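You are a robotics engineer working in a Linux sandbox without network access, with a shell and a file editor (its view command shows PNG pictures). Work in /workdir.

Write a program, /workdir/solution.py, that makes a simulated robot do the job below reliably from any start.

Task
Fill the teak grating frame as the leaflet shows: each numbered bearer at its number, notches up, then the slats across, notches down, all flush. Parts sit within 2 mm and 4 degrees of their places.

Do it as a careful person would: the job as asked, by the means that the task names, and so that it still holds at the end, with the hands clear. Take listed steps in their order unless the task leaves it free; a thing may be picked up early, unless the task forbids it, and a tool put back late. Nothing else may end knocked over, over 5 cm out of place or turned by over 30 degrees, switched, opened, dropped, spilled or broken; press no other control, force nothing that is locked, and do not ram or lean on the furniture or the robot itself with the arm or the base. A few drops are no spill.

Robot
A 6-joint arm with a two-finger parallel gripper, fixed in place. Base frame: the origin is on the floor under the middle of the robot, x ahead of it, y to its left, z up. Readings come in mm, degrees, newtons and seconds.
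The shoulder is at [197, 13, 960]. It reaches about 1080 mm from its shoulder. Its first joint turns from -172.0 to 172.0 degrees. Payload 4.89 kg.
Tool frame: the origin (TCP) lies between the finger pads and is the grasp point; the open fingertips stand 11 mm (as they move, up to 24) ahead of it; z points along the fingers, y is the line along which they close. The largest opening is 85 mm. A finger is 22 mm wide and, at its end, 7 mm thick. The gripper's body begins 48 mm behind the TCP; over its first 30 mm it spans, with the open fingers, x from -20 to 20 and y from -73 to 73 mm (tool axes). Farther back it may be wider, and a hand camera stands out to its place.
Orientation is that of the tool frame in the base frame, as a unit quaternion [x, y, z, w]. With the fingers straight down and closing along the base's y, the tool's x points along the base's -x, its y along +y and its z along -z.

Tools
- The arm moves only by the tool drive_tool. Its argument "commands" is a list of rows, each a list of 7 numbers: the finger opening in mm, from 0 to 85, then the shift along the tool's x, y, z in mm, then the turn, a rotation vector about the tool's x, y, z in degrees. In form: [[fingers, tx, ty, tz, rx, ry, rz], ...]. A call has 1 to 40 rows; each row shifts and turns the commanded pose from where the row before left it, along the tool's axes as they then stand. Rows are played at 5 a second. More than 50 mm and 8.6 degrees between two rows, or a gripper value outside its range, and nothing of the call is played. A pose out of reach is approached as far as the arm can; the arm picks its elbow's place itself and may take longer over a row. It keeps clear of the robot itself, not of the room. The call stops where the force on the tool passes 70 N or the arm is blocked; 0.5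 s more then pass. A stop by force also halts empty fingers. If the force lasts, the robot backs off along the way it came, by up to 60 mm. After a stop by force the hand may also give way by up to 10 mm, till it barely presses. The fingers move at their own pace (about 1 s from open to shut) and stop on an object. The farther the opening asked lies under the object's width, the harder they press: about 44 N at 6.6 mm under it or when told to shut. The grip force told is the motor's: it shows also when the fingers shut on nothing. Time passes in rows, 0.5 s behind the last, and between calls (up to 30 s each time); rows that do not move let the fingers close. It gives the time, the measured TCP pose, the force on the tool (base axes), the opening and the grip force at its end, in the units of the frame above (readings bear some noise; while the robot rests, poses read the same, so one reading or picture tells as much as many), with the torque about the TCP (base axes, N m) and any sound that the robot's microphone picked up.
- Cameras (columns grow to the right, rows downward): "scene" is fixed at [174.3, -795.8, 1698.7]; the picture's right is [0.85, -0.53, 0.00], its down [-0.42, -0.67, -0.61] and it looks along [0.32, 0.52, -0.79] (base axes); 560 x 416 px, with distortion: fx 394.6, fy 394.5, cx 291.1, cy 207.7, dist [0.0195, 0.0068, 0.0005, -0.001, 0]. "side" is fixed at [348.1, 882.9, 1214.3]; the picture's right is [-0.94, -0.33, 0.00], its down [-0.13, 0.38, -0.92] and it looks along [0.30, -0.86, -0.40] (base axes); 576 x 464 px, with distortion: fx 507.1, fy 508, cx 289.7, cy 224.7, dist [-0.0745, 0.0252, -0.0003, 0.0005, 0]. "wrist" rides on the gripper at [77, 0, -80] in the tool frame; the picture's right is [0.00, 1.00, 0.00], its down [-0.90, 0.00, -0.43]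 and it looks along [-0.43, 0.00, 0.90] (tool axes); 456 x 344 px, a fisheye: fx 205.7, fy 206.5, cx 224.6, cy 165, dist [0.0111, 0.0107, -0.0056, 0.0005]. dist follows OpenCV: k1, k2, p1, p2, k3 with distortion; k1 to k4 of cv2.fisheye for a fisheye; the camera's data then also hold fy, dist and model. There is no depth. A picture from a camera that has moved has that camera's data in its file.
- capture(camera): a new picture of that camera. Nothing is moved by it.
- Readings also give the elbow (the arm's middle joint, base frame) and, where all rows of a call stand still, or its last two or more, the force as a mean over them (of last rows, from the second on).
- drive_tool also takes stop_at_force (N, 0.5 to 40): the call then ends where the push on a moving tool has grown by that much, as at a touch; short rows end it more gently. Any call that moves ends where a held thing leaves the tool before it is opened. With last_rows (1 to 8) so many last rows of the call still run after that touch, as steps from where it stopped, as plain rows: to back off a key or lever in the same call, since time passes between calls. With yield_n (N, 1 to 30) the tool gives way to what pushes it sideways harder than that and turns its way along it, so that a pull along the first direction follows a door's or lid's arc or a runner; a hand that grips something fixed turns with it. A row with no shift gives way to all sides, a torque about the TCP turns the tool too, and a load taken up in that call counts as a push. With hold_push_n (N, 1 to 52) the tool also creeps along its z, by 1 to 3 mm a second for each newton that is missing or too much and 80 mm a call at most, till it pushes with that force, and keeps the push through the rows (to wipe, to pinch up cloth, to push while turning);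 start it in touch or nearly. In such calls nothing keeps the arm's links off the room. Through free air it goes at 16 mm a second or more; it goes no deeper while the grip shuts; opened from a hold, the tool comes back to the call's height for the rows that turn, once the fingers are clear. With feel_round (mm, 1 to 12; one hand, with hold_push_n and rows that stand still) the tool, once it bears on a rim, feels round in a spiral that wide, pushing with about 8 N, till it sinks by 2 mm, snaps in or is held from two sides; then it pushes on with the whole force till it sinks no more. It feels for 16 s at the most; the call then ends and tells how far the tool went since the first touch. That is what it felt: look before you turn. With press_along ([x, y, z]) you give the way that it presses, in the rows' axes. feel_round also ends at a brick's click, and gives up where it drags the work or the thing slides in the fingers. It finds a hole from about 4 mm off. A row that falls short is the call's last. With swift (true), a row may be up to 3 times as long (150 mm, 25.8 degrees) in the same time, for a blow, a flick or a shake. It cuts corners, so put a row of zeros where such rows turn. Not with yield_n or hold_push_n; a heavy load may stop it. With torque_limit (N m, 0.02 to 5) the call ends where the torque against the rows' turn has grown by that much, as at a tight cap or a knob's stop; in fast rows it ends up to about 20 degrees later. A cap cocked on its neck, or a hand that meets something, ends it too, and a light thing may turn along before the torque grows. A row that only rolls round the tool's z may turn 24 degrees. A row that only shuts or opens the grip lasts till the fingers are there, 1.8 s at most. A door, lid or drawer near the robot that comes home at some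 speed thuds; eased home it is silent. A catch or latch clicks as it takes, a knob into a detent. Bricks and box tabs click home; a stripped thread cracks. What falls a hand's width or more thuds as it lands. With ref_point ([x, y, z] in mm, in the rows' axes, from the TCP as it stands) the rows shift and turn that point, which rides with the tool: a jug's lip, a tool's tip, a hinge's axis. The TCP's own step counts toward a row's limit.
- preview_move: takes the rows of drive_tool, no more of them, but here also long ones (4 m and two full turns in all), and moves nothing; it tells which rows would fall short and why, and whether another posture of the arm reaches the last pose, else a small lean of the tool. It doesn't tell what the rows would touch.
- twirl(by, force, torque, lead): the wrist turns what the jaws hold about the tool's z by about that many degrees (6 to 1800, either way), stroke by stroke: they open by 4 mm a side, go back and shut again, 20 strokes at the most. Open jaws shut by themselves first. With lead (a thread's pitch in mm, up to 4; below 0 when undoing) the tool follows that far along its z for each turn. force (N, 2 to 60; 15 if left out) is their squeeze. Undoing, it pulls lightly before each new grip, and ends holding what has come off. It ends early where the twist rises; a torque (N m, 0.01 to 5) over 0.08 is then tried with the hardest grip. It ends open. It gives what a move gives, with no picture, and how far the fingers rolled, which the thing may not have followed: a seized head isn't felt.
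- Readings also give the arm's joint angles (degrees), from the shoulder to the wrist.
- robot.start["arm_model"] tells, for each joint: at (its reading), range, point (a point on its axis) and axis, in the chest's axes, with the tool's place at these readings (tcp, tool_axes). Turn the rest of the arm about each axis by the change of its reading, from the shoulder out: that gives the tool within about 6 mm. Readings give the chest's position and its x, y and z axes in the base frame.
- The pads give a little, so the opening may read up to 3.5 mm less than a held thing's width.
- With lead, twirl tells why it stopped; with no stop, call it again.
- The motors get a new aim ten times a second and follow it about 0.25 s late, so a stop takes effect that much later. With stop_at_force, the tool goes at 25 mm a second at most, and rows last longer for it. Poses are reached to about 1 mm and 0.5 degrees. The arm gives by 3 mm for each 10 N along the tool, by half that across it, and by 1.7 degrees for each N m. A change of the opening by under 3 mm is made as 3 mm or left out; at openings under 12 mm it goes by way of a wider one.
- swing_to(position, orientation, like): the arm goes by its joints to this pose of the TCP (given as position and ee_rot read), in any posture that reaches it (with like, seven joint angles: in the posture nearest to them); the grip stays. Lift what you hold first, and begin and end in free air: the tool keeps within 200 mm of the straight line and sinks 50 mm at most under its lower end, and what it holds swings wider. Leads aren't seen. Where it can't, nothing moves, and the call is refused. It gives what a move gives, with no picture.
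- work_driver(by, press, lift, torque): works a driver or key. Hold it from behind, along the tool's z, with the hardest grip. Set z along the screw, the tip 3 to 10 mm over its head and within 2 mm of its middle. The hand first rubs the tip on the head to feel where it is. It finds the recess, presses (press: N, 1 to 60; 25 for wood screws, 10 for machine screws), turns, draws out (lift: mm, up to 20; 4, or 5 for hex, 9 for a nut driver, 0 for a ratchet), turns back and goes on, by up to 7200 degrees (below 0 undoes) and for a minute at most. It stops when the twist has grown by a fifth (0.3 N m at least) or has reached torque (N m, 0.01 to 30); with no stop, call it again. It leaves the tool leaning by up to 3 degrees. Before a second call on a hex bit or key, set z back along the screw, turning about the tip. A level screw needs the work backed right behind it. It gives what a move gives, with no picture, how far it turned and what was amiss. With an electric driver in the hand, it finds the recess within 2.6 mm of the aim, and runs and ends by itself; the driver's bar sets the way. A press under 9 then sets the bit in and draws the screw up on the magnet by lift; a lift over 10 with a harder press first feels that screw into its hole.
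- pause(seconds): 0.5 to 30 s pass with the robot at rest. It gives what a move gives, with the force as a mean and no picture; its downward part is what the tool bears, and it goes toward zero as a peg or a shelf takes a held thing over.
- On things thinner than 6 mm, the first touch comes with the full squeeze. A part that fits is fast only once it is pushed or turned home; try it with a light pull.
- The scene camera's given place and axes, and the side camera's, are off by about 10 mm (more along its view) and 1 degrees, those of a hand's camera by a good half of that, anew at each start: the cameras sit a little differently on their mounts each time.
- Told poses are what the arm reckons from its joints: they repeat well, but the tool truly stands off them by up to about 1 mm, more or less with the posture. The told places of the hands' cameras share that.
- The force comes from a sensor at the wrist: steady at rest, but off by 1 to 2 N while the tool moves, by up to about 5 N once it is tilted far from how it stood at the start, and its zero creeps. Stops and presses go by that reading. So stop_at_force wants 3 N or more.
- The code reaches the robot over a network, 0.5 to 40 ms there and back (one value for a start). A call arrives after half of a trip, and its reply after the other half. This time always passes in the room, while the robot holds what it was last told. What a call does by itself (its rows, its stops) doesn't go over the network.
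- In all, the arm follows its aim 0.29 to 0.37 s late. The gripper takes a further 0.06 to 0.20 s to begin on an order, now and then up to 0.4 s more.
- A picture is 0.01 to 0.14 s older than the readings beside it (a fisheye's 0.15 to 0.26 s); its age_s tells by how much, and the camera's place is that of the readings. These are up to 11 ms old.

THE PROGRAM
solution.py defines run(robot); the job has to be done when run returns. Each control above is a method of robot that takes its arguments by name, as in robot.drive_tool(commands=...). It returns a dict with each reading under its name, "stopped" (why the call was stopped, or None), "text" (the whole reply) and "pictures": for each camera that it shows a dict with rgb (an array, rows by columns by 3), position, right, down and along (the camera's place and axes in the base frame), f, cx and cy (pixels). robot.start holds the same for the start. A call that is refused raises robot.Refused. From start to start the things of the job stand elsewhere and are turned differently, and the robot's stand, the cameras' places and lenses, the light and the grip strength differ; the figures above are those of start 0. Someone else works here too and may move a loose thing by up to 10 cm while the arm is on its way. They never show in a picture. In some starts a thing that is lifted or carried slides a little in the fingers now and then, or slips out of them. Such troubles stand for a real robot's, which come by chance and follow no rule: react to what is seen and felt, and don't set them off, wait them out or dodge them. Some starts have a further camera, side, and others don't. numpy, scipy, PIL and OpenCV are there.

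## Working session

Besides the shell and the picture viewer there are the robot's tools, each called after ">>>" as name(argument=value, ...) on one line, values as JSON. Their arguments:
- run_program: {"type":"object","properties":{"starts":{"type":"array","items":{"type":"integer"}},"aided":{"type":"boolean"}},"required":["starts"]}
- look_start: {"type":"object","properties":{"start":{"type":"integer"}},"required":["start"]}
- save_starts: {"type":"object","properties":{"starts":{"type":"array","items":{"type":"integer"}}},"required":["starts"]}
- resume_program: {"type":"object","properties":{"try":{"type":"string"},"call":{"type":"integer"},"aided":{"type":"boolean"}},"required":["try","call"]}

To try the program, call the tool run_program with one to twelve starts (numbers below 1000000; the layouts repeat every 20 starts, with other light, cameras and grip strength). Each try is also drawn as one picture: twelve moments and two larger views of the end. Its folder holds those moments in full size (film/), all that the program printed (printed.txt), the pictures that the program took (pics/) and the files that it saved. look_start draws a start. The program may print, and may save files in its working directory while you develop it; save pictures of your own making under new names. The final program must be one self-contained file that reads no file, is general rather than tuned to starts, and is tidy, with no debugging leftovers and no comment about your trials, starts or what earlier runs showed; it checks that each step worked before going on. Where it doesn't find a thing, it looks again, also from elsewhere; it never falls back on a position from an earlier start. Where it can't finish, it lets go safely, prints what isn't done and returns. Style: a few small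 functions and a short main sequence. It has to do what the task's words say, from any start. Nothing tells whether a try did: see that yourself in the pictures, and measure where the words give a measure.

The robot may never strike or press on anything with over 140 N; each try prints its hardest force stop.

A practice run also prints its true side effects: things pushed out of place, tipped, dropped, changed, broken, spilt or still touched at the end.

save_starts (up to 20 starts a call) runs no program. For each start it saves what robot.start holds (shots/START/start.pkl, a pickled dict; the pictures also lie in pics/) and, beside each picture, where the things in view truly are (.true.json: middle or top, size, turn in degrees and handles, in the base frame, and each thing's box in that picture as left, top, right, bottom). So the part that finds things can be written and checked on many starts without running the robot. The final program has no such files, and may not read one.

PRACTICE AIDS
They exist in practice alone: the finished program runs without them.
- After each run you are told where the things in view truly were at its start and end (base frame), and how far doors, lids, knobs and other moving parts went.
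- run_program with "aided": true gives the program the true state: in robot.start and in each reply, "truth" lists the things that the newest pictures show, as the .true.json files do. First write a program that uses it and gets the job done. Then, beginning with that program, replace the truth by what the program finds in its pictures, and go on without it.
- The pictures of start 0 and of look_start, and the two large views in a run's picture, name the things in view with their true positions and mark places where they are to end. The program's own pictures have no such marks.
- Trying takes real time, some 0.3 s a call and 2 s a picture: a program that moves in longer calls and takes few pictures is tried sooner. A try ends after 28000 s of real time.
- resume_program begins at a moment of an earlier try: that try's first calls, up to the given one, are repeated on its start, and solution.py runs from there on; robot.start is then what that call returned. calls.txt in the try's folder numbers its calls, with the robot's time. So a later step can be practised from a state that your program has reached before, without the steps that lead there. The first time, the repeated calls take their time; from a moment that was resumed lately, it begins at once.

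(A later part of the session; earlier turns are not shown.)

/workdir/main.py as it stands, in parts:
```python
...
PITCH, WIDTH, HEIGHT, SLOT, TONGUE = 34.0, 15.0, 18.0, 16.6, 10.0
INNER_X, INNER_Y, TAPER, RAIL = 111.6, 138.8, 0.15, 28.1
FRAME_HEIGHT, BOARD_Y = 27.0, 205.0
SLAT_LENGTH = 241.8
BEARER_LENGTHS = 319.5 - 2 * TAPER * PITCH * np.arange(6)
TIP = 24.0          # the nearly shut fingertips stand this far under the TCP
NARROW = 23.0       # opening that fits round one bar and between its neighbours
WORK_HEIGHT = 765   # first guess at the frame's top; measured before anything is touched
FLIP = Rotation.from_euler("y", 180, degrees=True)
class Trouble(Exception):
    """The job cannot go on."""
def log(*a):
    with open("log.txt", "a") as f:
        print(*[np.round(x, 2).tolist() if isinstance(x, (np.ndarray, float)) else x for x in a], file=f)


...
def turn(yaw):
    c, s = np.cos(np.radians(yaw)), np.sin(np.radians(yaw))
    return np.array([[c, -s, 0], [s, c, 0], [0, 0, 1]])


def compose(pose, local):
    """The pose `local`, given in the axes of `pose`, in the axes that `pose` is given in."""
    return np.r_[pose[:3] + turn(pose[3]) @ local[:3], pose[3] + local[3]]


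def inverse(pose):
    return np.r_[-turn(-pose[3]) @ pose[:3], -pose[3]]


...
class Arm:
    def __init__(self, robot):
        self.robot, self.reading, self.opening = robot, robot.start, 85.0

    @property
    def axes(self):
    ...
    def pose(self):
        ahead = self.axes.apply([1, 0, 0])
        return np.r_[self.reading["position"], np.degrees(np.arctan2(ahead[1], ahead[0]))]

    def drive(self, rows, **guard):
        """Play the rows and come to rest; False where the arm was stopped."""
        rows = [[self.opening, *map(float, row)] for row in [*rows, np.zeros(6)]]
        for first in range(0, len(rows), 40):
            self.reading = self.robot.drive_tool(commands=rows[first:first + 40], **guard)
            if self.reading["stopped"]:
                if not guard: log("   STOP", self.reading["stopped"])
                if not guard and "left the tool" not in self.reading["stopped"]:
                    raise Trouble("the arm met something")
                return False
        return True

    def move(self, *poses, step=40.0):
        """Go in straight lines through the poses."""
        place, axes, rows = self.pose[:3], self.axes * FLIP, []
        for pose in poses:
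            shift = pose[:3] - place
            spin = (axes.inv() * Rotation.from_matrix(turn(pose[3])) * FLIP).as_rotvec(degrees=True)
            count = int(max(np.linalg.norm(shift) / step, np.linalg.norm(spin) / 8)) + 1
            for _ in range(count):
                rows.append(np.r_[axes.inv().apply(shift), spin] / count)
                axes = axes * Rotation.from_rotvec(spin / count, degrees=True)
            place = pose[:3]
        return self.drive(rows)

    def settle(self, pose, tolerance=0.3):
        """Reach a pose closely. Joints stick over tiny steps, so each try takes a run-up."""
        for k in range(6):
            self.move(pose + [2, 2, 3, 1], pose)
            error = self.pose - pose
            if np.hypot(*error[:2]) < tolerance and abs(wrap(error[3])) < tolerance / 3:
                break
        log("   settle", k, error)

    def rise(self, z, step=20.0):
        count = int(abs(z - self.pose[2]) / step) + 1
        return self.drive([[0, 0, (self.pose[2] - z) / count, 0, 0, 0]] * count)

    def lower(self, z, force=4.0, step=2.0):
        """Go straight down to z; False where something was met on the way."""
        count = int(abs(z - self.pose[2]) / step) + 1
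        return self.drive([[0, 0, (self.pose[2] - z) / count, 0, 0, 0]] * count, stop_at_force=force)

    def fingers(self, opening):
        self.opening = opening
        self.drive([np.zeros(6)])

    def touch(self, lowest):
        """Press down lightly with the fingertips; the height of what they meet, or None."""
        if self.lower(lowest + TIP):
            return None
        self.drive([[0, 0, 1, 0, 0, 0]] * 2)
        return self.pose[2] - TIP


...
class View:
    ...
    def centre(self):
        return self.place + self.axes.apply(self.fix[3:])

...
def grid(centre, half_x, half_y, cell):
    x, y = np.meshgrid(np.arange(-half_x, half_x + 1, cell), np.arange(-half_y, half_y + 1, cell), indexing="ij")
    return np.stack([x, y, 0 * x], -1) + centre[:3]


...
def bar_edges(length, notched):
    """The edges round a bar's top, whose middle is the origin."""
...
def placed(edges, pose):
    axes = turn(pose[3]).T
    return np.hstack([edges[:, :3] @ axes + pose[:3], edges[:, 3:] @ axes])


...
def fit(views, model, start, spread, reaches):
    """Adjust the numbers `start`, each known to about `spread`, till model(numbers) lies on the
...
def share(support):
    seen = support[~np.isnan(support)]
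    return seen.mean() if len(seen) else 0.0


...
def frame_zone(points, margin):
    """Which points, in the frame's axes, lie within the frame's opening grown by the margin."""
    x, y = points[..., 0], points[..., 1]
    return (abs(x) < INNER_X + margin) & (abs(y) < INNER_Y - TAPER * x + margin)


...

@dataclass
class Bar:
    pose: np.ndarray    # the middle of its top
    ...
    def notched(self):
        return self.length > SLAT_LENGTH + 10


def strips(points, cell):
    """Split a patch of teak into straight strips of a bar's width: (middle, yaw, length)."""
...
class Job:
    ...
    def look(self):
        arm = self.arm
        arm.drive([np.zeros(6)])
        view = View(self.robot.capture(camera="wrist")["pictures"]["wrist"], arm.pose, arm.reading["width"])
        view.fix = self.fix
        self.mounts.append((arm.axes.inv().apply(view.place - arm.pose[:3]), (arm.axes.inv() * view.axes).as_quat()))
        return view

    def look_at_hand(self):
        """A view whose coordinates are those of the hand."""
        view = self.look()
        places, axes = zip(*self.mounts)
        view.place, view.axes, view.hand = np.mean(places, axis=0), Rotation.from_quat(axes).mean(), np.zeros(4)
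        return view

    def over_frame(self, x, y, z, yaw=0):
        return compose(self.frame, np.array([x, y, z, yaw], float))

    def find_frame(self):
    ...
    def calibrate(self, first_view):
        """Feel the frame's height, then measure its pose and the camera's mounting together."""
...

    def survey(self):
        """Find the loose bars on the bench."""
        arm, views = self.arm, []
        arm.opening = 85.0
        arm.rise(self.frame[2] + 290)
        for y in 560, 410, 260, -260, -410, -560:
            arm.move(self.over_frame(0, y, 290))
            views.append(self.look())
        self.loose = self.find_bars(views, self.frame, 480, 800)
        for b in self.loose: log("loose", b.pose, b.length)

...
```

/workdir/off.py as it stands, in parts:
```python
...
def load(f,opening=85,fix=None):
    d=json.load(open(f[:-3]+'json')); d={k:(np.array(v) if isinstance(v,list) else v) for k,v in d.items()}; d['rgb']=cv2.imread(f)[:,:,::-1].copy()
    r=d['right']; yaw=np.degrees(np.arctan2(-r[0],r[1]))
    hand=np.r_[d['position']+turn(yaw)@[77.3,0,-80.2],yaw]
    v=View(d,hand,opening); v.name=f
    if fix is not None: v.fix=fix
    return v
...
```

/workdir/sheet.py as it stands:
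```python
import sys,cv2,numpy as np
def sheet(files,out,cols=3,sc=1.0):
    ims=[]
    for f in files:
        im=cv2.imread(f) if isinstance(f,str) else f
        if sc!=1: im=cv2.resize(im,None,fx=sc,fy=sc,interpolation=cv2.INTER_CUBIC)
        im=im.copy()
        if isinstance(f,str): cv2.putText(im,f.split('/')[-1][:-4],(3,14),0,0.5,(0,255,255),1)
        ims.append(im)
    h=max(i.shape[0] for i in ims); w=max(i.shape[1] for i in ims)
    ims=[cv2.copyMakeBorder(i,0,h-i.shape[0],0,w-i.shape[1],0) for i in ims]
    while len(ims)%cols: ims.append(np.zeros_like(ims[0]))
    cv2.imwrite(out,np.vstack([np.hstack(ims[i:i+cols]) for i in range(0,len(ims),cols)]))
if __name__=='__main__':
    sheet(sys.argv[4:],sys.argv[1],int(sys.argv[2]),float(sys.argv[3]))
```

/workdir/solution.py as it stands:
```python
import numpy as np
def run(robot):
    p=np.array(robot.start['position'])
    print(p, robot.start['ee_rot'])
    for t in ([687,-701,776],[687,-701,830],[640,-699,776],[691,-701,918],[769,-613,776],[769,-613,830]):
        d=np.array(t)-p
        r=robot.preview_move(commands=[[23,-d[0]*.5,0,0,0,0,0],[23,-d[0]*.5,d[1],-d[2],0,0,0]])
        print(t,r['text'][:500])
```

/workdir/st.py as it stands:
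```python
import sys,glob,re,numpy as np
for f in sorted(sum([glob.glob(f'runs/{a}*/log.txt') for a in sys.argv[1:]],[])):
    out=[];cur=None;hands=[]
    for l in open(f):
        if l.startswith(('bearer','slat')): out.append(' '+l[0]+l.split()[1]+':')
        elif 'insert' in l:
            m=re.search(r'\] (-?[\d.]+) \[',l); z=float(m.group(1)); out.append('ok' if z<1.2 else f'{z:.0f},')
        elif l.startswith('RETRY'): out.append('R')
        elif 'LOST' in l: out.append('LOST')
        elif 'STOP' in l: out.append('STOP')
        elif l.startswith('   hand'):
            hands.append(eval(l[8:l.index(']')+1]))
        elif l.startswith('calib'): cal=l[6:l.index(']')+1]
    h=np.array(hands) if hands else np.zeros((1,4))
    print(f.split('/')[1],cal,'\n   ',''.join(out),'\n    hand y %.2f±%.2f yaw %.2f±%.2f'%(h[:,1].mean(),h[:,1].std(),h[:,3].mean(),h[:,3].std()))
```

```bash
cd /workdir && python3 - <<'E'
import pickle,json,numpy as np
np.set_printoptions(suppress=True,precision=1,linewidth=200)
for i in range(20):
    s=pickle.load(open(f'shots/{i}/start.pkl','rb'))
    T=[t for t in json.load(open(f'shots/{i}/pics/000_scene.true.json'))['things'] if 'grating' in t['name']]
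    p0=np.array(s['arm_model']['point'][0])+s['chest position']
    out=[]
    for t in T:
        c=np.array(t['centre'][:2]); u=np.array([np.cos(np.radians(t['yaw'])),np.sin(np.radians(t['yaw']))]); L=t['size'][0]/2-12
        R=np.linalg.norm(c-p0[:2]); Rm=min(np.linalg.norm(c+k*u-p0[:2]) for k in np.linspace(-L,L,21))
        out.append((round(R),round(Rm),t['name'][8],t['centre'][:2],t['yaw']))
    print(i,p0,sorted(out)[-1],sorted(out)[-2][:3])
E
```

```text
0 [ 60.   -0.1 960.2] (829, 738, 's', [589.0, -638.0], 161.0) (755, 684, 's')
1 [ 60.1   0.2 960.1] (964, 867, 's', [798.0, -620.0], -14.0) (894, 791, 'b')
2 [ 59.9   0.  960.1] (862, 759, 'b', [712.0, 563.0], 0.0) (818, 729, 'b')
3 [ 59.9  -0.1 960. ] (829, 713, 'b', [696.0, 531.0], 7.0) (789, 685, 's')
4 [ 60.1   0.  959.9] (896, 829, 'b', [748.0, 574.0], 162.0) (816, 687, 'b')
5 [ 60.1   0.  959.9] (880, 798, 's', [686.0, -619.0], -6.0) (868, 757, 'b')
6 [ 60.1  -0.1 960. ] (844, 735, 's', [630.0, -623.0], -47.0) (767, 686, 's')
7 [ 60.    0.  960.1] (902, 807, 's', [813.0, -497.0], 174.0) (852, 756, 's')
8 [ 59.9  -0.1 959.9] (829, 735, 's', [621.0, -610.0], -19.0) (767, 687, 's')
9 [ 60.1  -0.1 959.9] (961, 885, 's', [716.0, -702.0], 177.0) (806, 725, 's')
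10 [ 60.   -0.1 959.9] (860, 763, 'b', [769.0, 487.0], -9.0) (822, 724, 's')
11 [ 60.   0. 960.] (781, 674, 's', [806.0, -230.0], 175.0) (761, 678, 's')
12 [ 59.9  -0.1 960. ] (802, 718, 's', [596.0, -597.0], -11.0) (786, 657, 'b')
13 [ 60.1  -0.1 960. ] (896, 820, 's', [736.0, -589.0], -178.0) (824, 743, 's')
14 [ 60.    0.  959.9] (966, 868, 's', [938.0, -404.0], 179.0) (934, 849, 'b')
15 [ 60.1   0.  960.2] (813, 798, 's', [641.0, -569.0], -146.0) (756, 644, 'b')
16 [ 60.1   0.1 960.1] (937, 842, 'b', [801.0, 574.0], 173.0) (833, 740, 'b')
17 [ 60.   -0.1 960.3] (838, 733, 's', [621.0, -622.0], 117.0) (766, 684, 's')
18 [ 60.    0.  959.9] (903, 779, 'b', [777.0, 549.0], 10.0) (798, 703, 'b')
19 [ 60.1  -0.1 959.9] (821, 724, 'b', [709.0, 503.0], 3.0) (795, 708, 'b')
```

```bash
cd /workdir && cp main.py main_v1.py && python3 - <<'E'
s=open('main.py').read()
s=s.replace('''FRAME_HEIGHT, BOARD_Y = 27.0, 205.0''','''FRAME_HEIGHT, BOARD_X, BOARD_Y = 27.0, 170.0, 205.0''')
s=s.replace('''        self.robot, self.reading, self.opening = robot, robot.start, 85.0
''','''        self.robot, self.reading, self.opening = robot, robot.start, 85.0
        self.base = np.add(robot.start["chest position"], robot.start["arm_model"]["point"][0])
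''')
s=s.replace('''    def drive(self, rows, **guard):''','''    def within_reach(self, pose):
        """The pose, drawn in toward the arm's base as far as the upright hand needs."""
        offset = pose[:3] - self.base
        limit = np.hypot(np.sqrt(ARM ** 2 - (offset[2] + WRIST[2]) ** 2) + WRIST[0], WRIST[1])
        return pose - np.r_[offset[:2] * max(0, 1 - limit / np.hypot(*offset[:2])), 0, 0]

    def reaches(self, pose):
        return np.allclose(self.within_reach(pose), pose)

    def drive(self, rows, **guard):''')
s=s.replace('''WORK_HEIGHT = 765 ''','''ARM, WRIST = 795.0, (100.0, 127.0, 242.0)   # usable stretch from shoulder to wrist; the TCP out, aside and down from it
WORK_HEIGHT = 765 ''')
s=s.replace('''        for pose in poses:
            shift''','''        for pose in map(self.within_reach, poses):
            shift''')
s=s.replace('''    def settle(self, pose, tolerance=0.3):''','''    def settle(self, pose, tolerance=0.45):''').replace("for k in range(6):","for k in range(4):")
s=s.replace('''    def fingers(self, opening):''','''    def wiggle(self, size):
        """Shift and turn to and fro about the present pose while pressing down lightly."""
        phase = np.linspace(0, 2 * np.pi, 25)[:, None]
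        path = size * np.sin(phase * [2, 1, 0, 0, 0, 3]) * [1, 0.7, 0, 0, 0, 0.5]
        return self.drive(np.diff(path, axis=0), hold_push_n=3)

    def fingers(self, opening):''')
s=s.replace('''        return self.length > SLAT_LENGTH + 10
''','''        return self.length > SLAT_LENGTH + 12

    def distance(self, points):
        return box_distance(points, self.pose, self.length / 2, WIDTH / 2)
''')
s=s.replace('''@dataclass
class Bar:''','''def box_distance(points, pose, half_x, half_y):
    """How far points lie outside a rectangle, as seen from above."""
    local = abs((points - pose[:3]) @ turn(pose[3]))
    return np.maximum(local[..., 0] - half_x, local[..., 1] - half_y)


@dataclass(eq=False)
class Bar:''')
a=s.index('    def survey(self):')
s=s[:a]+'''    def survey(self, ahead=0):
        """Find the loose bars on the bench."""
        arm, views = self.arm, []
        arm.opening = 85.0
        arm.rise(self.frame[2] + 290)
        for y in 560, 410, 260, -260, -410, -560:
            arm.move(self.over_frame(ahead, y, 290))
            views.append(self.look())
        self.loose = self.find_bars(views, self.frame, 480, 800)
        for b in self.loose: log("loose", b.pose, b.length)

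    def find_bars(self, views, around, half_x, half_y):
        cell, top = 1.5, self.frame[2] - FRAME_HEIGHT + HEIGHT
        points = grid(np.r_[around[:2], top - HEIGHT / 2], half_x, half_y, cell)
        maps = np.array([view.teak(points) for view in views])
        slant = np.array([np.linalg.norm(points - view.centre(), axis=-1) for view in views])
        teak = np.take_along_axis(maps, np.where(np.isnan(maps), np.inf, slant).argmin(0)[None], 0)[0]
        teak = np.nan_to_num(teak).astype(np.float32)
        teak = teak > np.maximum(0.2, cv2.dilate(teak, np.ones((7, 7))) / 2)
        teak &= ~frame_zone((points - self.frame[:3]) @ turn(self.frame[3]), RAIL + 8)
        count, labels = cv2.connectedComponents(teak.astype(np.uint8))
        bars = []
        for label in np.flatnonzero(np.bincount(labels.ravel()) > 500)[1:]:
            for middle, yaw, length in strips(points[labels == label][:, :2], cell):
                bar = Bar(np.r_[middle, top, yaw], length - 3)
                nearest = min(views, key=lambda view: abs(view.centre()[1] - middle[1]))
                if 120 < length < BEARER_LENGTHS[0] + 15 and self.measure(bar, nearest, 10):
                    bars.append(bar)
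        return bars

    def measure(self, bar, view, length_spread):
        """Fit a lying bar to the view; False where it is not there."""
        shape = bar_edges(bar.length, bar.notched)
        ends = abs(shape[:, 0]) > bar.length / 2 - 0.01

        def model(numbers):
            edges = shape.copy()
            edges[ends, 0] *= numbers[4] / bar.length
            return placed(edges, numbers[:4])

        spread = np.array([10, 10, 0.01, 5, length_spread])
        numbers, support = fit([view], model, np.r_[bar.pose, bar.length], spread, (5, 3, 2))
        if length_spread < 1: log("   measure", numbers, share(support), share(support[:, ends]))
        if share(support) < 0.6:
            return False
        bar.pose, bar.length = numbers[:4], numbers[4]
        return True

    def inspect(self, guess):
        """Look from above at a place where a bar was seen; the bars that lie about there now."""
        arm = self.arm
        arm.opening = 85.0
        above = compose(guess.pose, np.array([-25, 0, 160, 0]))
        arm.move(np.r_[arm.pose[:2], max(above[2], arm.pose[2]), arm.pose[3]], above)
        seen = self.find_bars([self.look()], guess.pose, 270, 270)
        seen = [bar for bar in seen if guess.distance(bar.pose[:3]) < 50]
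        self.loose = seen + [old for old in self.loose if old is not guess
                             and not any(old.distance(bar.pose[:3]) < 0 for bar in seen)]
        log("   inspect", guess.pose, guess.length, *[np.r_[b.pose, b.length] for b in seen])
        return seen

    def locate(self, length):
        """The loose bar of this length, as just seen from above, or None."""
        def misfit(bar):
            return abs(bar.length - length) // (4.5 if length > SLAT_LENGTH else 7), abs(bar.pose[1] - self.frame[1])

        for ahead in None, 0, 60, -60:
            if ahead is not None:
                self.survey(ahead)
            for _ in range(3):
                guess = min(self.loose, key=misfit, default=None)
                if guess is None or misfit(guess)[0] > 2 and ahead is None:
                    break
                for bar in self.inspect(guess):
                    if misfit(bar)[0] == 0 and guess.distance(bar.pose[:3]) < 5:
                        bar.length = length
                        return bar
        return None

    def room(self, points, bar, over_board):
        """The least distance from the points to the other bars and to the frame or its board."""
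        half = (INNER_X + RAIL + 25, INNER_Y + RAIL + 22) if over_board else (BOARD_X, BOARD_Y)
        gaps = [other.distance(points) for other in self.loose if other is not bar]
        return np.min(gaps + [box_distance(points, self.frame, *half)])

    def plan_grip(self, bar):
        """Where the bar is to sit in the hand: as near its middle as room and reach allow."""
        places = PITCH * np.arange(-3.5, 4) if bar.notched else np.arange(-109, 110, 17.0)
        for x in sorted(places, key=lambda x: abs(x - (10 if bar.notched else 29)) + 100 * (not handy(bar, x))):
            for depth in (15, 8) if bar.notched else (5.5,):
                for y in 0, 2, -2:
                    grip = np.array([x, y, depth - TIP, 0])
                    hand = compose(bar.pose, inverse(grip))
                    fingers = grid(np.zeros(3), 12, 12, 4) * [1, (NARROW / 2 + 7 + depth / 5) / 12, 1]
                    room = self.room(fingers @ turn(hand[3]).T + hand[:3], bar, depth < 9)
                    if room > 1.5 and self.arm.reaches(hand + [0, 0, 55, 0]):
                        log("   plan", grip, room)
                        return grip
        return None

    def take(self, bar, grip):
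        """Pick the bar up; its pose in the hand, or None."""
        arm = self.arm
        arm.opening = NARROW
        arm.move(compose(bar.pose, inverse(grip)) + [0, 0, 25, 0])
        if not self.measure(bar, self.look(), 0.01):
            return None
        target = compose(bar.pose, inverse(grip))
        arm.settle(target + [0, 0, grip[2] + TIP + 3, 0], 0.6)
        arm.lower(target[2], force=6, step=3)
        if arm.pose[2] > target[2] + 2:
            log("   BLOCKED", arm.pose - target)
            return None
        arm.fingers(0.0)
        held = compose(inverse(arm.pose), bar.pose) * [1, 0, 1, 0]
        log("   grip", arm.reading["width"], held)
        self.loose.remove(bar)
        arm.rise(self.frame[2] + 20 + HEIGHT - grip[2])
        return self.check_hand(bar.length, held)

    def set_down(self, bar, held):
        """Lay the held bar where there is room on the bench."""
        arm = self.arm
        outline = grid(np.zeros(3), 160, 8, 8) * [bar.length / 320, 1, 1]
        side = np.sign(bar.pose[1] - self.frame[1])
        spots = [self.over_frame(x, side * y, HEIGHT - FRAME_HEIGHT) for y in range(230, 480, 4) for x in (0, 40)]
        spots = [spot for spot in spots if arm.reaches(compose(spot, inverse(held)) + [0, 0, 55, 0])]
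        spot = max(spots, key=lambda spot: min(25, self.room(outline @ turn(spot[3]).T + spot[:3], bar, False)))
        target = compose(spot, inverse(held))
        log("   set down", spot)
        arm.move(np.r_[target[:2], arm.pose[2], target[3]])
        arm.lower(target[2] - 1, step=3)
        arm.fingers(NARROW)
        self.loose.append(Bar(spot, bar.length))

    def check_hand(self, length, held):
        view = self.look_at_hand()
        if not 10 < self.arm.reading["width"] < 17:
            log("   LOST", self.arm.reading["width"], self.arm.pose)
            self.robot.capture(camera="scene")
            return None
        shape = bar_edges(length, length > SLAT_LENGTH)
        ends = abs(shape[:, 3]) > 0.5
        numbers, support = fit([view], lambda pose: placed(shape, pose), held, np.array([10, 3, 0.01, 3]), (5, 3, 2))
        log("   hand", numbers, numbers - held, share(support), share(support[:, ends]), self.arm.reading["width"])
        return numbers

    def insert(self, bar, held, seat):
        arm = self.arm
        target, z = compose(seat, inverse(held)), arm.pose[2]
        arm.move(np.r_[self.frame[0], arm.pose[1], z, arm.pose[3]], np.r_[target[:2], z, target[3]])
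        for _ in range(3):
            held = self.check_hand(bar.length, held)
            if held is None:
                return False
            target = compose(seat, inverse(held))
            arm.settle(target + [0, 0, HEIGHT + 3, 0])
            goal = (target[2] if bar.notched else self.frame[2] + TIP) + 0.7
            arm.lower(goal, step=1.5)
            for size in 0, 1.2, 1.6, 2.0, 2.5:
                if size:
                    arm.wiggle(size)
                log("   insert", size, arm.pose - target, arm.pose[2] - goal, arm.reading["force"], arm.reading["moment"])
                if arm.pose[2] < goal + 1.0:
                    arm.fingers(NARROW)
                    arm.rise(self.frame[2] + TIP + 20)
                    return True
            arm.rise(z)
        self.set_down(bar, held)
        return False

    def press(self, seat):
        arm = self.arm
        arm.opening = 0.0
        arm.move(seat + [0, 0, TIP + 15, 0])
        top = arm.touch(self.frame[2] - 4)
        log("   press", top and top - self.frame[2], arm.reading["force"])
        arm.rise(self.frame[2] + TIP + 40)
        return top is not None and top < self.frame[2] + 1.2

    def fit_part(self, length, seat):
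        for attempt in range(5):
            if attempt: log("RETRY")
            bar = self.locate(length)
            grip = bar and self.plan_grip(bar)
            if grip is None:
                return False
            held = self.take(bar, grip)
            if held is None:
                continue
            if not handy(bar, held[0]):
                self.set_down(bar, held)
            elif self.insert(bar, held, seat):
                return self.press(seat)
        return False


def handy(bar, x):
    """Whether a bar whose middle lies so far ahead of the TCP can be seen and seated well."""
    return abs(x) < 60 if bar.notched else 5 < x < 70


def run(robot):
    job = Job(robot)
    try:
        job.calibrate(job.find_frame())
        job.survey()
        parts = [(f"bearer {i + 1}", BEARER_LENGTHS[i], [PITCH * (i - 2.5), 0, 0, 90]) for i in range(6)]
        parts += [(f"slat {i + 1}", SLAT_LENGTH, [0, PITCH * (3 - i), 0, 0]) for i in range(7)]
        for name, length, seat in parts:
            log(name, job.arm.reading["time_s"])
            if not job.fit_part(length, job.over_frame(*seat)):
                raise Trouble(name + " is not in")
    except Trouble as trouble:
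        print("Not done:", trouble)
    job.arm.rise(job.arm.pose[2] + 120)
    job.look()
'''
s=s.replace('''                if not guard: log("   STOP", self.reading["stopped"])''','''                if "as was asked" not in self.reading["stopped"]: log("   STOP", self.reading["stopped"], self.pose)''')
open('main.py','w').write(s)
s=open('st.py').read()
s=s.replace("elif 'LOST' in l","elif 'BLOCKED' in l: out.append('BLK')\n        elif 'set down' in l: out.append('DOWN')\n        elif 'LOST' in l")
s=s.replace("z<1.2","z<1.0")
open('st.py','w').write(s)
E
cp main.py solution.py; python3 -c "import main"
```

```text
(no output)
```

>>> run_program(starts=[1,3,5,8,9,14])

```text
start 1: the program ran to its end; ended at 629 s after 414 calls; force stops 0; side effects: none; picture: runs/014_start1/film.png
truly, at the start (base frame, mm): grating bearer middle [737.0, 225.0, 749.0], turned 4.0 degrees; grating bearer middle [760.0, 394.0, 749.0], turned -2.0 degrees; grating bearer middle [773.0, 123.0, 749.0], turned 1.0 degrees; grating bearer middle [747.0, 271.0, 749.0], turned -1.0 degrees; grating bearer middle [719.0, 169.0, 749.0], turned -3.0 degrees; grating bearer middle [892.0, 327.0, 749.0], turned -9.0 degrees; grating slat middle [685.0, -339.0, 749.0], turned -1.0 degrees; grating slat middle [769.0, -378.0, 749.0], turned 0.0 degrees; grating slat middle [762.0, -413.0, 749.0], turned 1.0 degrees; grating slat middle [795.0, -457.0, 749.0], turned 3.0 degrees; grating slat middle [758.0, -500.0, 749.0], turned 0.0 degrees; grating slat middle [750.0, -537.0, 749.0], turned 1.0 degrees; grating slat middle [798.0, -620.0, 749.0], turned -14.0 degrees
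truly, at the end (base frame, mm): grating bearer middle [667.0, -100.0, 758.0], turned 90.0 degrees; grating bearer middle [701.0, -100.0, 758.0], turned 90.0 degrees; grating bearer middle [735.0, -100.0, 758.0], turned 90.0 degrees; grating bearer middle [769.0, -100.0, 758.0], turned 90.0 degrees; grating bearer middle [803.0, -100.0, 758.0], turned 90.0 degrees; grating bearer middle [837.0, -100.0, 758.0], turned 90.0 degrees; grating slat middle [752.0, 2.0, 758.0], turned 0.0 degrees; grating slat middle [751.0, -32.0, 758.0], turned 0.0 degrees; grating slat middle [751.0, -66.0, 758.0], turned 0.0 degrees; grating slat middle [751.0, -100.0, 758.0], turned 0.0 degrees; grating slat middle [752.0, -134.0, 758.0], turned 0.0 degrees; grating slat middle [752.0, -168.0, 758.0], turned 0.0 degrees; grating slat middle [752.0, -202.0, 758.0], turned 0.0 degrees; leaflet middle [1121.0, -137.0, 873.0], turned -96.0 degrees

start 3: the program ran to its end; ended at 716 s after 466 calls; force stops 0; side effects: none; picture: runs/014_start3/film.png
truly, at the start (base frame, mm): grating bearer middle [639.0, 382.0, 749.0], turned -1.0 degrees; grating bearer middle [696.0, 531.0, 749.0], turned 7.0 degrees; grating bearer middle [609.0, 267.0, 749.0], turned 0.0 degrees; grating bearer middle [655.0, 422.0, 749.0], turned -2.0 degrees; grating bearer middle [599.0, 319.0, 749.0], turned 6.0 degrees; grating bearer middle [658.0, 481.0, 749.0], turned 0.0 degrees; grating slat middle [600.0, -170.0, 749.0], turned 4.0 degrees; grating slat middle [645.0, -228.0, 749.0], turned -1.0 degrees; grating slat middle [661.0, -271.0, 749.0], turned 4.0 degrees; grating slat middle [642.0, -310.0, 749.0], turned 0.0 degrees; grating slat middle [655.0, -346.0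, 749.0], turned -1.0 degrees; grating slat middle [659.0, -380.0, 749.0], turned 0.0 degrees; grating slat middle [700.0, -461.0, 749.0], turned 160.0 degrees
truly, at the end (base frame, mm): grating bearer middle [567.0, 50.0, 758.0], turned 90.0 degrees; grating bearer middle [601.0, 50.0, 758.0], turned 90.0 degrees; grating bearer middle [635.0, 50.0, 758.0], turned 90.0 degrees; grating bearer middle [669.0, 50.0, 758.0], turned 90.0 degrees; grating bearer middle [703.0, 50.0, 758.0], turned 90.0 degrees; grating bearer middle [737.0, 50.0, 758.0], turned 90.0 degrees; grating slat middle [652.0, 152.0, 758.0], turned 0.0 degrees; grating slat middle [652.0, 118.0, 758.0], turned 0.0 degrees; grating slat middle [652.0, 84.0, 758.0], turned 0.0 degrees; grating slat middle [652.0, 50.0, 758.0], turned 0.0 degrees; grating slat middle [652.0, 16.0, 758.0], turned 0.0 degrees; grating slat middle [652.0, -52.0, 758.0], turned 0.0 degrees; grating slat middle [652.0, -18.0, 758.0], turned -180.0 degrees; leaflet middle [944.0, 134.0, 873.0], turned -85.0 degrees

start 5: the program ran to its end; ended at 678 s after 475 calls; force stops 0; side effects: none; picture: runs/014_start5/film.png
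truly, at the start (base frame, mm): grating bearer middle [703.0, 283.0, 749.0], turned -2.0 degrees; grating bearer middle [822.0, 416.0, 749.0], turned 173.0 degrees; grating bearer middle [774.0, 170.0, 749.0], turned -5.0 degrees; grating bearer middle [652.0, 319.0, 749.0], turned 0.0 degrees; grating bearer middle [734.0, 236.0, 749.0], turned -4.0 degrees; grating bearer middle [652.0, 359.0, 749.0], turned -178.0 degrees; grating slat middle [721.0, -284.0, 749.0], turned -4.0 degrees; grating slat middle [660.0, -333.0, 749.0], turned 3.0 degrees; grating slat middle [650.0, -370.0, 749.0], turned 0.0 degrees; grating slat middle [620.0, -412.0, 749.0], turned -3.0 degrees; grating slat middle [658.0, -450.0, 749.0], turned 0.0 degrees; grating slat middle [741.0, -490.0, 749.0], turned -3.0 degrees; grating slat middle [686.0, -619.0, 749.0], turned -6.0 degrees
truly, at the end (base frame, mm): grating bearer middle [567.0, -50.0, 758.0], turned 90.0 degrees; grating bearer middle [601.0, -50.0, 758.0], turned -90.0 degrees; grating bearer middle [635.0, -50.0, 758.0], turned 90.0 degrees; grating bearer middle [669.0, -50.0, 758.0], turned 90.0 degrees; grating bearer middle [703.0, -50.0, 758.0], turned 90.0 degrees; grating bearer middle [737.0, -50.0, 758.0], turned -90.0 degrees; grating slat middle [652.0, 52.0, 758.0], turned 0.0 degrees; grating slat middle [652.0, 18.0, 758.0], turned 0.0 degrees; grating slat middle [652.0, -16.0, 758.0], turned 0.0 degrees; grating slat middle [652.0, -50.0, 758.0], turned 0.0 degrees; grating slat middle [652.0, -84.0, 758.0], turned 0.0 degrees; grating slat middle [652.0, -118.0, 758.0], turned 0.0 degrees; grating slat middle [652.0, -152.0, 758.0], turned 0.0 degrees; leaflet middle [997.0, -124.0, 873.0],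 turned -91.0 degrees

start 8: the program ran to its end; ended at 598 s after 400 calls; force stops 0; side effects: none; picture: runs/014_start8/film.png
truly, at the start (base frame, mm): grating bearer middle [635.0, 279.0, 749.0], turned -4.0 degrees; grating bearer middle [627.0, 437.0, 749.0], turned 16.0 degrees; grating bearer middle [611.0, 187.0, 749.0], turned 0.0 degrees; grating bearer middle [652.0, 319.0, 749.0], turned 0.0 degrees; grating bearer middle [630.0, 229.0, 749.0], turned 4.0 degrees; grating bearer middle [652.0, 362.0, 749.0], turned 0.0 degrees; grating slat middle [623.0, -275.0, 749.0], turned 6.0 degrees; grating slat middle [658.0, -330.0, 749.0], turned 0.0 degrees; grating slat middle [634.0, -378.0, 749.0], turned 0.0 degrees; grating slat middle [699.0, -415.0, 749.0], turned 0.0 degrees; grating slat middle [647.0, -455.0, 749.0], turned 0.0 degrees; grating slat middle [650.0, -490.0, 749.0], turned 0.0 degrees; grating slat middle [621.0, -610.0, 749.0], turned -19.0 degrees
truly, at the end (base frame, mm): grating bearer middle [567.0, -50.0, 758.0], turned 90.0 degrees; grating bearer middle [601.0, -50.0, 758.0], turned 90.0 degrees; grating bearer middle [635.0, -51.0, 758.0], turned 90.0 degrees; grating bearer middle [669.0, -50.0, 758.0], turned 90.0 degrees; grating bearer middle [703.0, -50.0, 758.0], turned 90.0 degrees; grating bearer middle [737.0, -50.0, 758.0], turned 90.0 degrees; grating slat middle [652.0, 51.0, 758.0], turned 0.0 degrees; grating slat middle [652.0, 17.0, 758.0], turned 0.0 degrees; grating slat middle [652.0, -17.0, 758.0], turned 0.0 degrees; grating slat middle [652.0, -51.0, 758.0], turned 0.0 degrees; grating slat middle [652.0, -85.0, 758.0], turned 0.0 degrees; grating slat middle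 [652.0, -118.0, 758.0], turned 0.0 degrees; grating slat middle [651.0, -152.0, 758.0], turned 0.0 degrees; leaflet middle [931.0, -70.0, 873.0], turned -86.0 degrees

start 9: the program ran to its end; ended at 552 s after 409 calls; force stops 0; side effects: none; picture: runs/014_start9/film.png
truly, at the start (base frame, mm): grating bearer middle [652.0, 222.0, 749.0], turned -2.0 degrees; grating bearer middle [622.0, 407.0, 749.0], turned 162.0 degrees; grating bearer middle [676.0, 140.0, 749.0], turned 5.0 degrees; grating bearer middle [650.0, 274.0, 749.0], turned 2.0 degrees; grating bearer middle [652.0, 183.0, 749.0], turned 0.0 degrees; grating bearer middle [628.0, 320.0, 749.0], turned 4.0 degrees; grating slat middle [701.0, -328.0, 749.0], turned 3.0 degrees; grating slat middle [755.0, -368.0, 749.0], turned 0.0 degrees; grating slat middle [641.0, -408.0, 749.0], turned 0.0 degrees; grating slat middle [590.0, -457.0, 749.0], turned 2.0 degrees; grating slat middle [688.0, -505.0, 749.0], turned 1.0 degrees; grating slat middle [622.0, -576.0, 749.0], turned -9.0 degrees; grating slat middle [716.0, -702.0, 749.0], turned 177.0 degrees
truly, at the end (base frame, mm): grating bearer middle [567.0, -100.0, 758.0], turned 90.0 degrees; grating bearer middle [601.0, -100.0, 758.0], turned -90.0 degrees; grating bearer middle [635.0, -100.0, 758.0], turned 90.0 degrees; grating bearer middle [669.0, -100.0, 758.0], turned 90.0 degrees; grating bearer middle [703.0, -100.0, 758.0], turned 90.0 degrees; grating bearer middle [737.0, -100.0, 758.0], turned 90.0 degrees; grating slat middle [652.0, 2.0, 758.0], turned 0.0 degrees; grating slat middle [652.0, -32.0, 758.0], turned 0.0 degrees; grating slat middle [652.0, -100.0, 758.0], turned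 0.0 degrees; grating slat middle [652.0, -66.0, 758.0], turned 0.0 degrees; grating slat middle [652.0, -134.0, 758.0], turned 0.0 degrees; grating slat middle [652.0, -168.0, 758.0], turned 0.0 degrees; grating slat middle [652.0, -202.0, 758.0], turned 180.0 degrees; leaflet middle [1018.0, -106.0, 873.0], turned -96.0 degrees

start 14: the program ran to its end; ended at 128 s after 98 calls; force stops 0; side effects: none; picture: runs/014_start14/film.png
truly, at the start (base frame, mm): grating bearer middle [758.0, 433.0, 749.0], turned -1.0 degrees; grating bearer middle [780.0, 595.0, 749.0], turned -10.0 degrees; grating bearer middle [739.0, 327.0, 749.0], turned -3.0 degrees; grating bearer middle [830.0, 470.0, 749.0], turned 1.0 degrees; grating bearer middle [709.0, 377.0, 749.0], turned -5.0 degrees; grating bearer middle [744.0, 528.0, 749.0], turned 4.0 degrees; grating slat middle [804.0, -131.0, 749.0], turned -9.0 degrees; grating slat middle [758.0, -180.0, 749.0], turned 0.0 degrees; grating slat middle [751.0, -226.0, 749.0], turned 0.0 degrees; grating slat middle [821.0, -269.0, 749.0], turned 180.0 degrees; grating slat middle [767.0, -327.0, 749.0], turned 2.0 degrees; grating slat middle [938.0, -404.0, 749.0], turned 179.0 degrees; grating slat middle [698.0, -497.0, 749.0], turned -180.0 degrees
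truly, at the end (base frame, mm): grating bearer middle [667.0, 101.0, 758.0], turned 90.0 degrees; grating bearer middle [846.0, 583.0, 749.0], turned -10.0 degrees; grating bearer middle [739.0, 327.0, 749.0], turned -3.0 degrees; grating bearer middle [830.0, 470.0, 749.0], turned 1.0 degrees; grating bearer middle [709.0, 377.0, 749.0], turned -5.0 degrees; grating bearer middle [744.0, 528.0, 749.0], turned 4.0 degrees; grating slat middle [804.0, -131.0, 749.0], turned -9.0 degrees; grating slat middle [758.0, -180.0, 749.0], turned 0.0 degrees; grating slat middle [751.0, -226.0, 749.0], turned 0.0 degrees; grating slat middle [821.0, -269.0, 749.0], turned 180.0 degrees; grating slat middle [767.0, -327.0, 749.0], turned 2.0 degrees; grating slat middle [938.0, -404.0, 749.0], turned 179.0 degrees; grating slat middle [698.0, -497.0, 749.0], turned -180.0 degrees
Not done: bearer 2 is not in
```

```bash
cd /workdir; cp main.py main_v2.py; python3 st.py 014 | grep -v "hand y"; awk '/bearer 2/{f=1} f' runs/014_start14/log.txt | cut -c1-170 | head -20; for s in 1 3 5 8 9; do awk -v s=$s '/   hand/{split($0,a,/\] \[/); split(a[2],b,","); if (b[1]>1.5||b[1]<-1.5) print s,$0}' runs/014_start$s/log.txt; done; awk '/slat 6/{f=1} f' runs/014_start3/log.txt | cut -c1-190 | head -12
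```

```text
014_start1 [752.17, -98.62, 767.1, -0.11, -0.2, 0.27, 0.02, 1.58, 0.3, 1.24] 
     b1:7,3,1,ok b2:8,2,ok b3:3,ok b4:ok b5:4,2,ok b6:8,ok s1:ok s2:2,ok s3:ok s4:ok s5:2,ok s6:ok s7:DOWNRok 
014_start14 [751.75, 99.89, 766.7, -0.09, -0.34, -0.21, -0.11, -1.75, 2.29, -1.04] 
     b1:ok b2:R 
014_start3 [652.54, 49.95, 766.7, -0.12, 0.37, -0.14, -0.31, 0.23, -1.27, -3.19] 
     b1:4,4,4,4,4,4,4,4,4,4,4,4,4,4,4,DOWNR3,ok b2:ok b3:ok b4:ok b5:8,ok b6:5,ok s1:2,ok s2:ok s3:ok s4:ok s5:ok s6:3,ok s7:2,ok 
014_start5 [651.74, -49.99, 767.3, -0.05, -0.43, -0.26, 0.06, 6.05, 0.54, -9.26] 
     b1:5,5,1,1, b2:3,1,ok b3:STOPLOSTRok b4:3,1,ok b5:3,ok b6:ok s1:ok s2:2,ok s3:ok s4:ok s5:2,ok s6:ok s7:ok 
014_start8 [651.19, -50.11, 766.9, -0.01, 0.5, -0.44, -0.08, -6.81, -0.27, 3.7] 
     b1:3,1,ok b2:3,ok b3:3,ok b4:3,3,ok b5:ok b6:ok s1:3,ok s2:ok s3:ok s4:ok s5:2,ok s6:ok s7:ok 
014_start9 [651.71, -100.37, 766.9, -0.1, -0.81, -0.44, -0.27, 2.89, 2.53, 8.43] 
     b1:ok b2:ok b3:ok b4:ok b5:7,ok b6:ok s1:9,ok s2:ok s3:ok s4:ok s5:ok s6:ok s7:DOWNR1,ok 
bearer 2 111.5
   inspect [779.61, 593.87, 757.7, -9.88] 310.97 [779.56, 594.03, 757.7, -9.78, 308.98]
   plan [85.0, 0.0, -9.0, 0.0] 53.01
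   measure [779.38, 593.84, 757.7, -9.73, 309.3] 0.55 0.0
RETRY
   inspect [779.56, 594.03, 757.7, -9.78] 309.3 [845.47, 582.43, 757.7, -9.79, 316.09]
   inspect [845.47, 582.43, 757.7, -9.79] 316.09 [845.29, 582.43, 757.7, -9.94, 305.75]
3    hand [15.48, 0.19, -8.6, 0.12] [-1.75, -0.03, 0.0, 0.17] 0.5 0.29 14.7
slat 6 634.9
   inspect [699.56, -461.78, 757.7, -20.55] 241.11 [699.79, -461.74, 757.7, -20.28, 242.53]
   plan [27.0, 0.0, -18.5, 0.0] 42.42
   measure [699.91, -461.92, 757.7, -20.44, 241.8] 0.99 1.0
   settle 1 [0.19, -0.31, -0.0, -0.18]
   grip 14.7 [27.03, 0.0, -18.2, 0.0]
   hand [27.37, 0.2, -18.2, 0.03] [0.34, 0.2, 0.0, 0.03] 0.62 0.22 14.7
   hand [28.02, -0.02, -18.2, -0.01] [0.65, -0.22, 0.0, -0.04] 0.51 0.08 14.7
   settle 2 [-0.38, -0.23, -0.3, 0.11]
   insert 0 [-0.48, -0.13, 9.2, 0.11] 2.7 [1.0, -0.4, 0.1] [0.04, 0.14, 0.01]
   insert 1.2 [0.02, -0.23, 6.0, 0.22] -0.5 [2.8, -1.8, 2.6] [-0.02, 0.11, -0.06]
   press -0.0 [-0.2, -0.3, 5.7]
```

```bash
cd /workdir && awk '/bearer 3/{f=1} /bearer 4/{f=0} f' runs/014_start5/log.txt | grep -v loose| cut -c1-230;  awk '/bearer 1/{f=1} /bearer 2/{f=0} f' runs/014_start3/log.txt | cut -c1-130; awk '/bearer 1/{f=1} /bearer 2/{f=0} f' runs/014_start5/log.txt | cut -c1-130 | tail -8; ls runs/014_start5/pics | grep scene.png;  ls runs/014_start3/pics | grep wrist.png | sed -n 17,28p | tr '\n' ' '
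```

```text
bearer 3 209.2
   inspect [773.06, 170.02, 758.3, -5.0] 300.1 [773.24, 170.36, 758.3, -5.05, 298.3]
   plan [17.0, 0.0, -16.0, 0.0] 11.97
   measure [773.19, 170.83, 758.3, -4.9, 299.1] 0.8 0.17
   settle 0 [-0.05, -0.58, 0.0, -0.03]
   grip 14.7 [17.33, 0.0, -15.7, 0.0]
   hand [17.57, 0.4, -15.7, -0.05] [0.24, 0.4, -0.0, -0.05] 0.82 0.78 14.7
   STOP stopped in row 6: the held thing left the tool; the commanded pose is now the measured one [648.0, 129.3, 821.0, 12.17]
   LOST 0.0 [648.2, 129.4, 821.0, 12.06]
RETRY
   inspect [651.63, 319.13, 758.3, -0.05] 287.59 [651.22, 319.12, 758.3, -0.15, 289.35] [651.36, 359.46, 758.3, 2.08, 268.42]
   inspect [651.22, 319.12, 758.3, -0.15] 289.35 [651.45, 319.05, 758.3, -0.03, 289.34] [651.67, 359.11, 758.3, 2.05, 268.96]
   inspect [651.45, 319.05, 758.3, -0.03] 289.34 [651.22, 319.11, 758.3, 0.02, 288.04] [651.41, 359.15, 758.3, 2.04, 267.9]
   inspect [676.36, 163.62, 758.3, -0.14] 297.79 [677.08, 170.66, 758.3, -2.31, 298.0]
   plan [17.0, 0.0, -16.0, 0.0] 11.88
   measure [676.64, 171.05, 758.3, -2.32, 299.1] 0.88 0.0
   settle 1 [-0.05, 0.06, -0.3, 0.03]
   grip 14.7 [16.96, -0.0, -16.6, -0.0]
   hand [18.01, 0.32, -16.6, 0.01] [1.05, 0.32, -0.0, 0.01] 0.82 0.7 14.7
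   hand [17.54, 0.32, -16.6, -0.03] [-0.47, -0.01, 0.0, -0.04] 0.85 0.78 14.7
   settle 1 [0.05, -0.18, -0.0, -0.14]
   insert 0 [0.05, -0.18, 1.5, -0.14] 0.8 [0.4, -0.3, 0.3] [0.04, 0.03, 0.04]
   press 0.1 [-1.5, 0.3, 5.3]
bearer 1 66.1
   inspect [639.77, 381.63, 757.7, -0.7] 318.81 [639.71, 382.18, 757.7, -0.76, 319.34] [655.43, 421.95, 757.7, -2.39, 287.7]
   plan [17.0, 0.0, -9.0, 0.0] 11.54
   measure [638.34, 381.67, 757.7, -0.76, 319.5] 0.81 0.83
   settle 2 [-0.34, 0.11, 0.0, -0.04]
   grip 14.7 [17.45, -0.0, -8.6, 0.0]
   hand [17.86, 0.26, -8.6, -0.02] [0.41, 0.26, 0.0, -0.02] 0.64 0.54 14.7
   hand [17.22, 0.22, -8.6, -0.04] [-0.63, -0.04, 0.0, -0.03] 0.68 0.79 14.7
   settle 1 [0.26, -0.01, -0.4, -0.09]
   insert 0 [0.66, 0.09, 4.6, -0.09] 3.9 [0.5, 0.2, 0.3] [-0.05, 0.05, 0.02]
   insert 1.2 [0.26, 0.79, 4.6, 0.08] 3.9 [1.2, -0.2, 2.5] [0.11, 0.11, -0.02]
   insert 1.6 [0.16, 0.49, 4.6, -0.25] 3.9 [0.1, -0.5, 2.4] [0.07, 0.05, 0.09]
   insert 2.0 [0.26, 0.59, 4.6, 0.08] 3.9 [0.6, 0.6, 2.4] [-0.03, 0.0, 0.08]
   insert 2.5 [0.56, 0.39, 4.6, -0.25] 3.9 [1.6, 0.2, 2.2] [0.02, 0.11, 0.06]
   hand [15.48, 0.19, -8.6, 0.12] [-1.75, -0.03, 0.0, 0.17] 0.5 0.29 14.7
   settle 1 [0.24, 0.25, 1.0, 0.08]
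   insert 0 [0.64, -0.25, 4.7, 0.08] 4.0 [0.5, -1.0, 0.4] [0.06, 0.05, 0.04]
   insert 1.2 [0.54, 0.25, 4.6, -0.24] 3.9 [-0.1, 0.0, 0.0] [0.02, 0.02, 0.13]
   insert 1.6 [1.04, 0.95, 4.5, 0.08] 3.8 [0.1, 0.7, 2.9] [0.06, 0.08, 0.11]
   insert 2.0 [0.84, -0.25, 4.4, 0.08] 3.7 [1.4, 0.5, 2.8] [-0.18, 0.16, -0.02]
   insert 2.5 [0.94, 0.15, 4.5, -0.08] 3.8 [0.5, 1.0, 3.0] [-0.18, 0.08, 0.09]
   hand [15.38, 0.21, -8.6, 0.07] [-0.1, 0.02, 0.0, -0.05] 0.49 0.29 14.7
   settle 3 [0.3, -0.15, 0.3, -0.21]
   insert 0 [0.5, -0.35, 4.7, -0.13] 4.0 [0.8, -0.1, 0.7] [-0.15, 0.06, 0.04]
   insert 1.2 [-0.1, 0.85, 4.5, 0.2] 3.8 [0.9, 0.5, 2.3] [0.02, 0.05, 0.03]
   insert 1.6 [0.9, 0.45, 4.5, -0.13] 3.8 [1.4, -0.6, 3.0] [-0.14, 0.05, 0.05]
   insert 2.0 [0.4, 0.45, 4.5, 0.36] 3.8 [1.1, -0.7, 2.6] [0.04, 0.07, 0.13]
   insert 2.5 [0.6, 0.25, 4.5, 0.11] 3.8 [1.1, 0.7, 2.5] [-0.01, 0.11, 0.09]
   set down [653.23, 375.95, 757.7, -0.12]
RETRY
   inspect [653.23, 375.95, 757.7, -0.12] 319.5 [613.69, 321.35, 757.7, 5.07, 248.93] [655.56, 421.74, 757.7, -2.36, 287.7] [723.9
   inspect [723.91, 375.6, 757.7, -0.29] 325.5 [672.4, 419.91, 757.7, -2.37, 253.67] [648.01, 324.45, 757.7, 5.09, 181.11] [723.61
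   plan [17.0, 0.0, -9.0, 0.0] 13.31
   measure [724.19, 375.62, 757.7, -0.23, 319.5] 0.89 1.0
   settle 1 [-0.19, 0.51, -0.1, -0.11]
   grip 14.7 [17.0, -0.0, -9.4, 0.0]
   hand [16.96, 0.21, -9.4, 0.04] [-0.03, 0.21, -0.0, 0.04] 0.76 0.58 14.7
   hand [16.93, 0.17, -9.4, -0.0] [-0.04, -0.04, 0.0, -0.04] 0.75 0.71 14.7
   settle 2 [0.02, 0.39, 0.3, -0.04]
   insert 0 [-0.18, 0.49, 4.0, -0.04] 3.3 [0.8, -0.2, 1.2] [0.19, 0.13, 0.05]
   insert 1.2 [-0.28, 0.29, 0.3, -0.04] -0.4 [-0.2, -0.6, 1.7] [-0.06, 0.09, 0.18]
   press -0.0 [-0.3, 0.5, 5.6]
   hand [15.94, 0.69, -9.1, 0.13] [-1.13, 0.69, -0.0, 0.13] 0.68 0.26 14.7
   hand [16.0, 0.64, -9.1, 0.1] [0.06, -0.05, -0.0, -0.03] 0.76 0.48 14.7
   settle 3 [-0.63, -0.58, -0.0, -0.01]
   insert 0 [-0.13, -0.38, 6.1, 0.07] 5.4 [0.3, -0.8, 0.6] [-0.01, 0.01, 0.04]
   insert 1.2 [0.17, -1.38, 5.8, 0.15] 5.1 [1.0, -3.0, 2.4] [0.11, 0.01, -0.02]
   insert 1.6 [-0.33, -1.18, 1.9, -0.01] 1.2 [0.5, -2.8, 0.4] [-0.14, -0.02, 0.17]
   insert 2.0 [0.17, -1.18, 1.7, 0.07] 1.0 [-0.3, -3.4, 2.5] [0.17, -0.07, 0.12]
   press -0.1 [-1.7, 0.1, 6.0]
000_scene.png
185_scene.png
065_wrist.png 069_wrist.png 072_wrist.png 082_wrist.png 086_wrist.png 100_wrist.png 113_wrist.png 133_wrist.png 136_wrist.png 139_wrist.png 147_wrist.png 150_wrist.png 
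```

```bash
cd /workdir && P=runs/014_start3/pics; Q=runs/014_start5/pics; python3 sheet.py v/a.png 3 1.2 $P/072_wrist.png $P/082_wrist.png $P/086_wrist.png $P/100_wrist.png $Q/185_scene.png $(ls $Q/18[3-5]_wrist.png | head -1)
```

```text
(no output)
```

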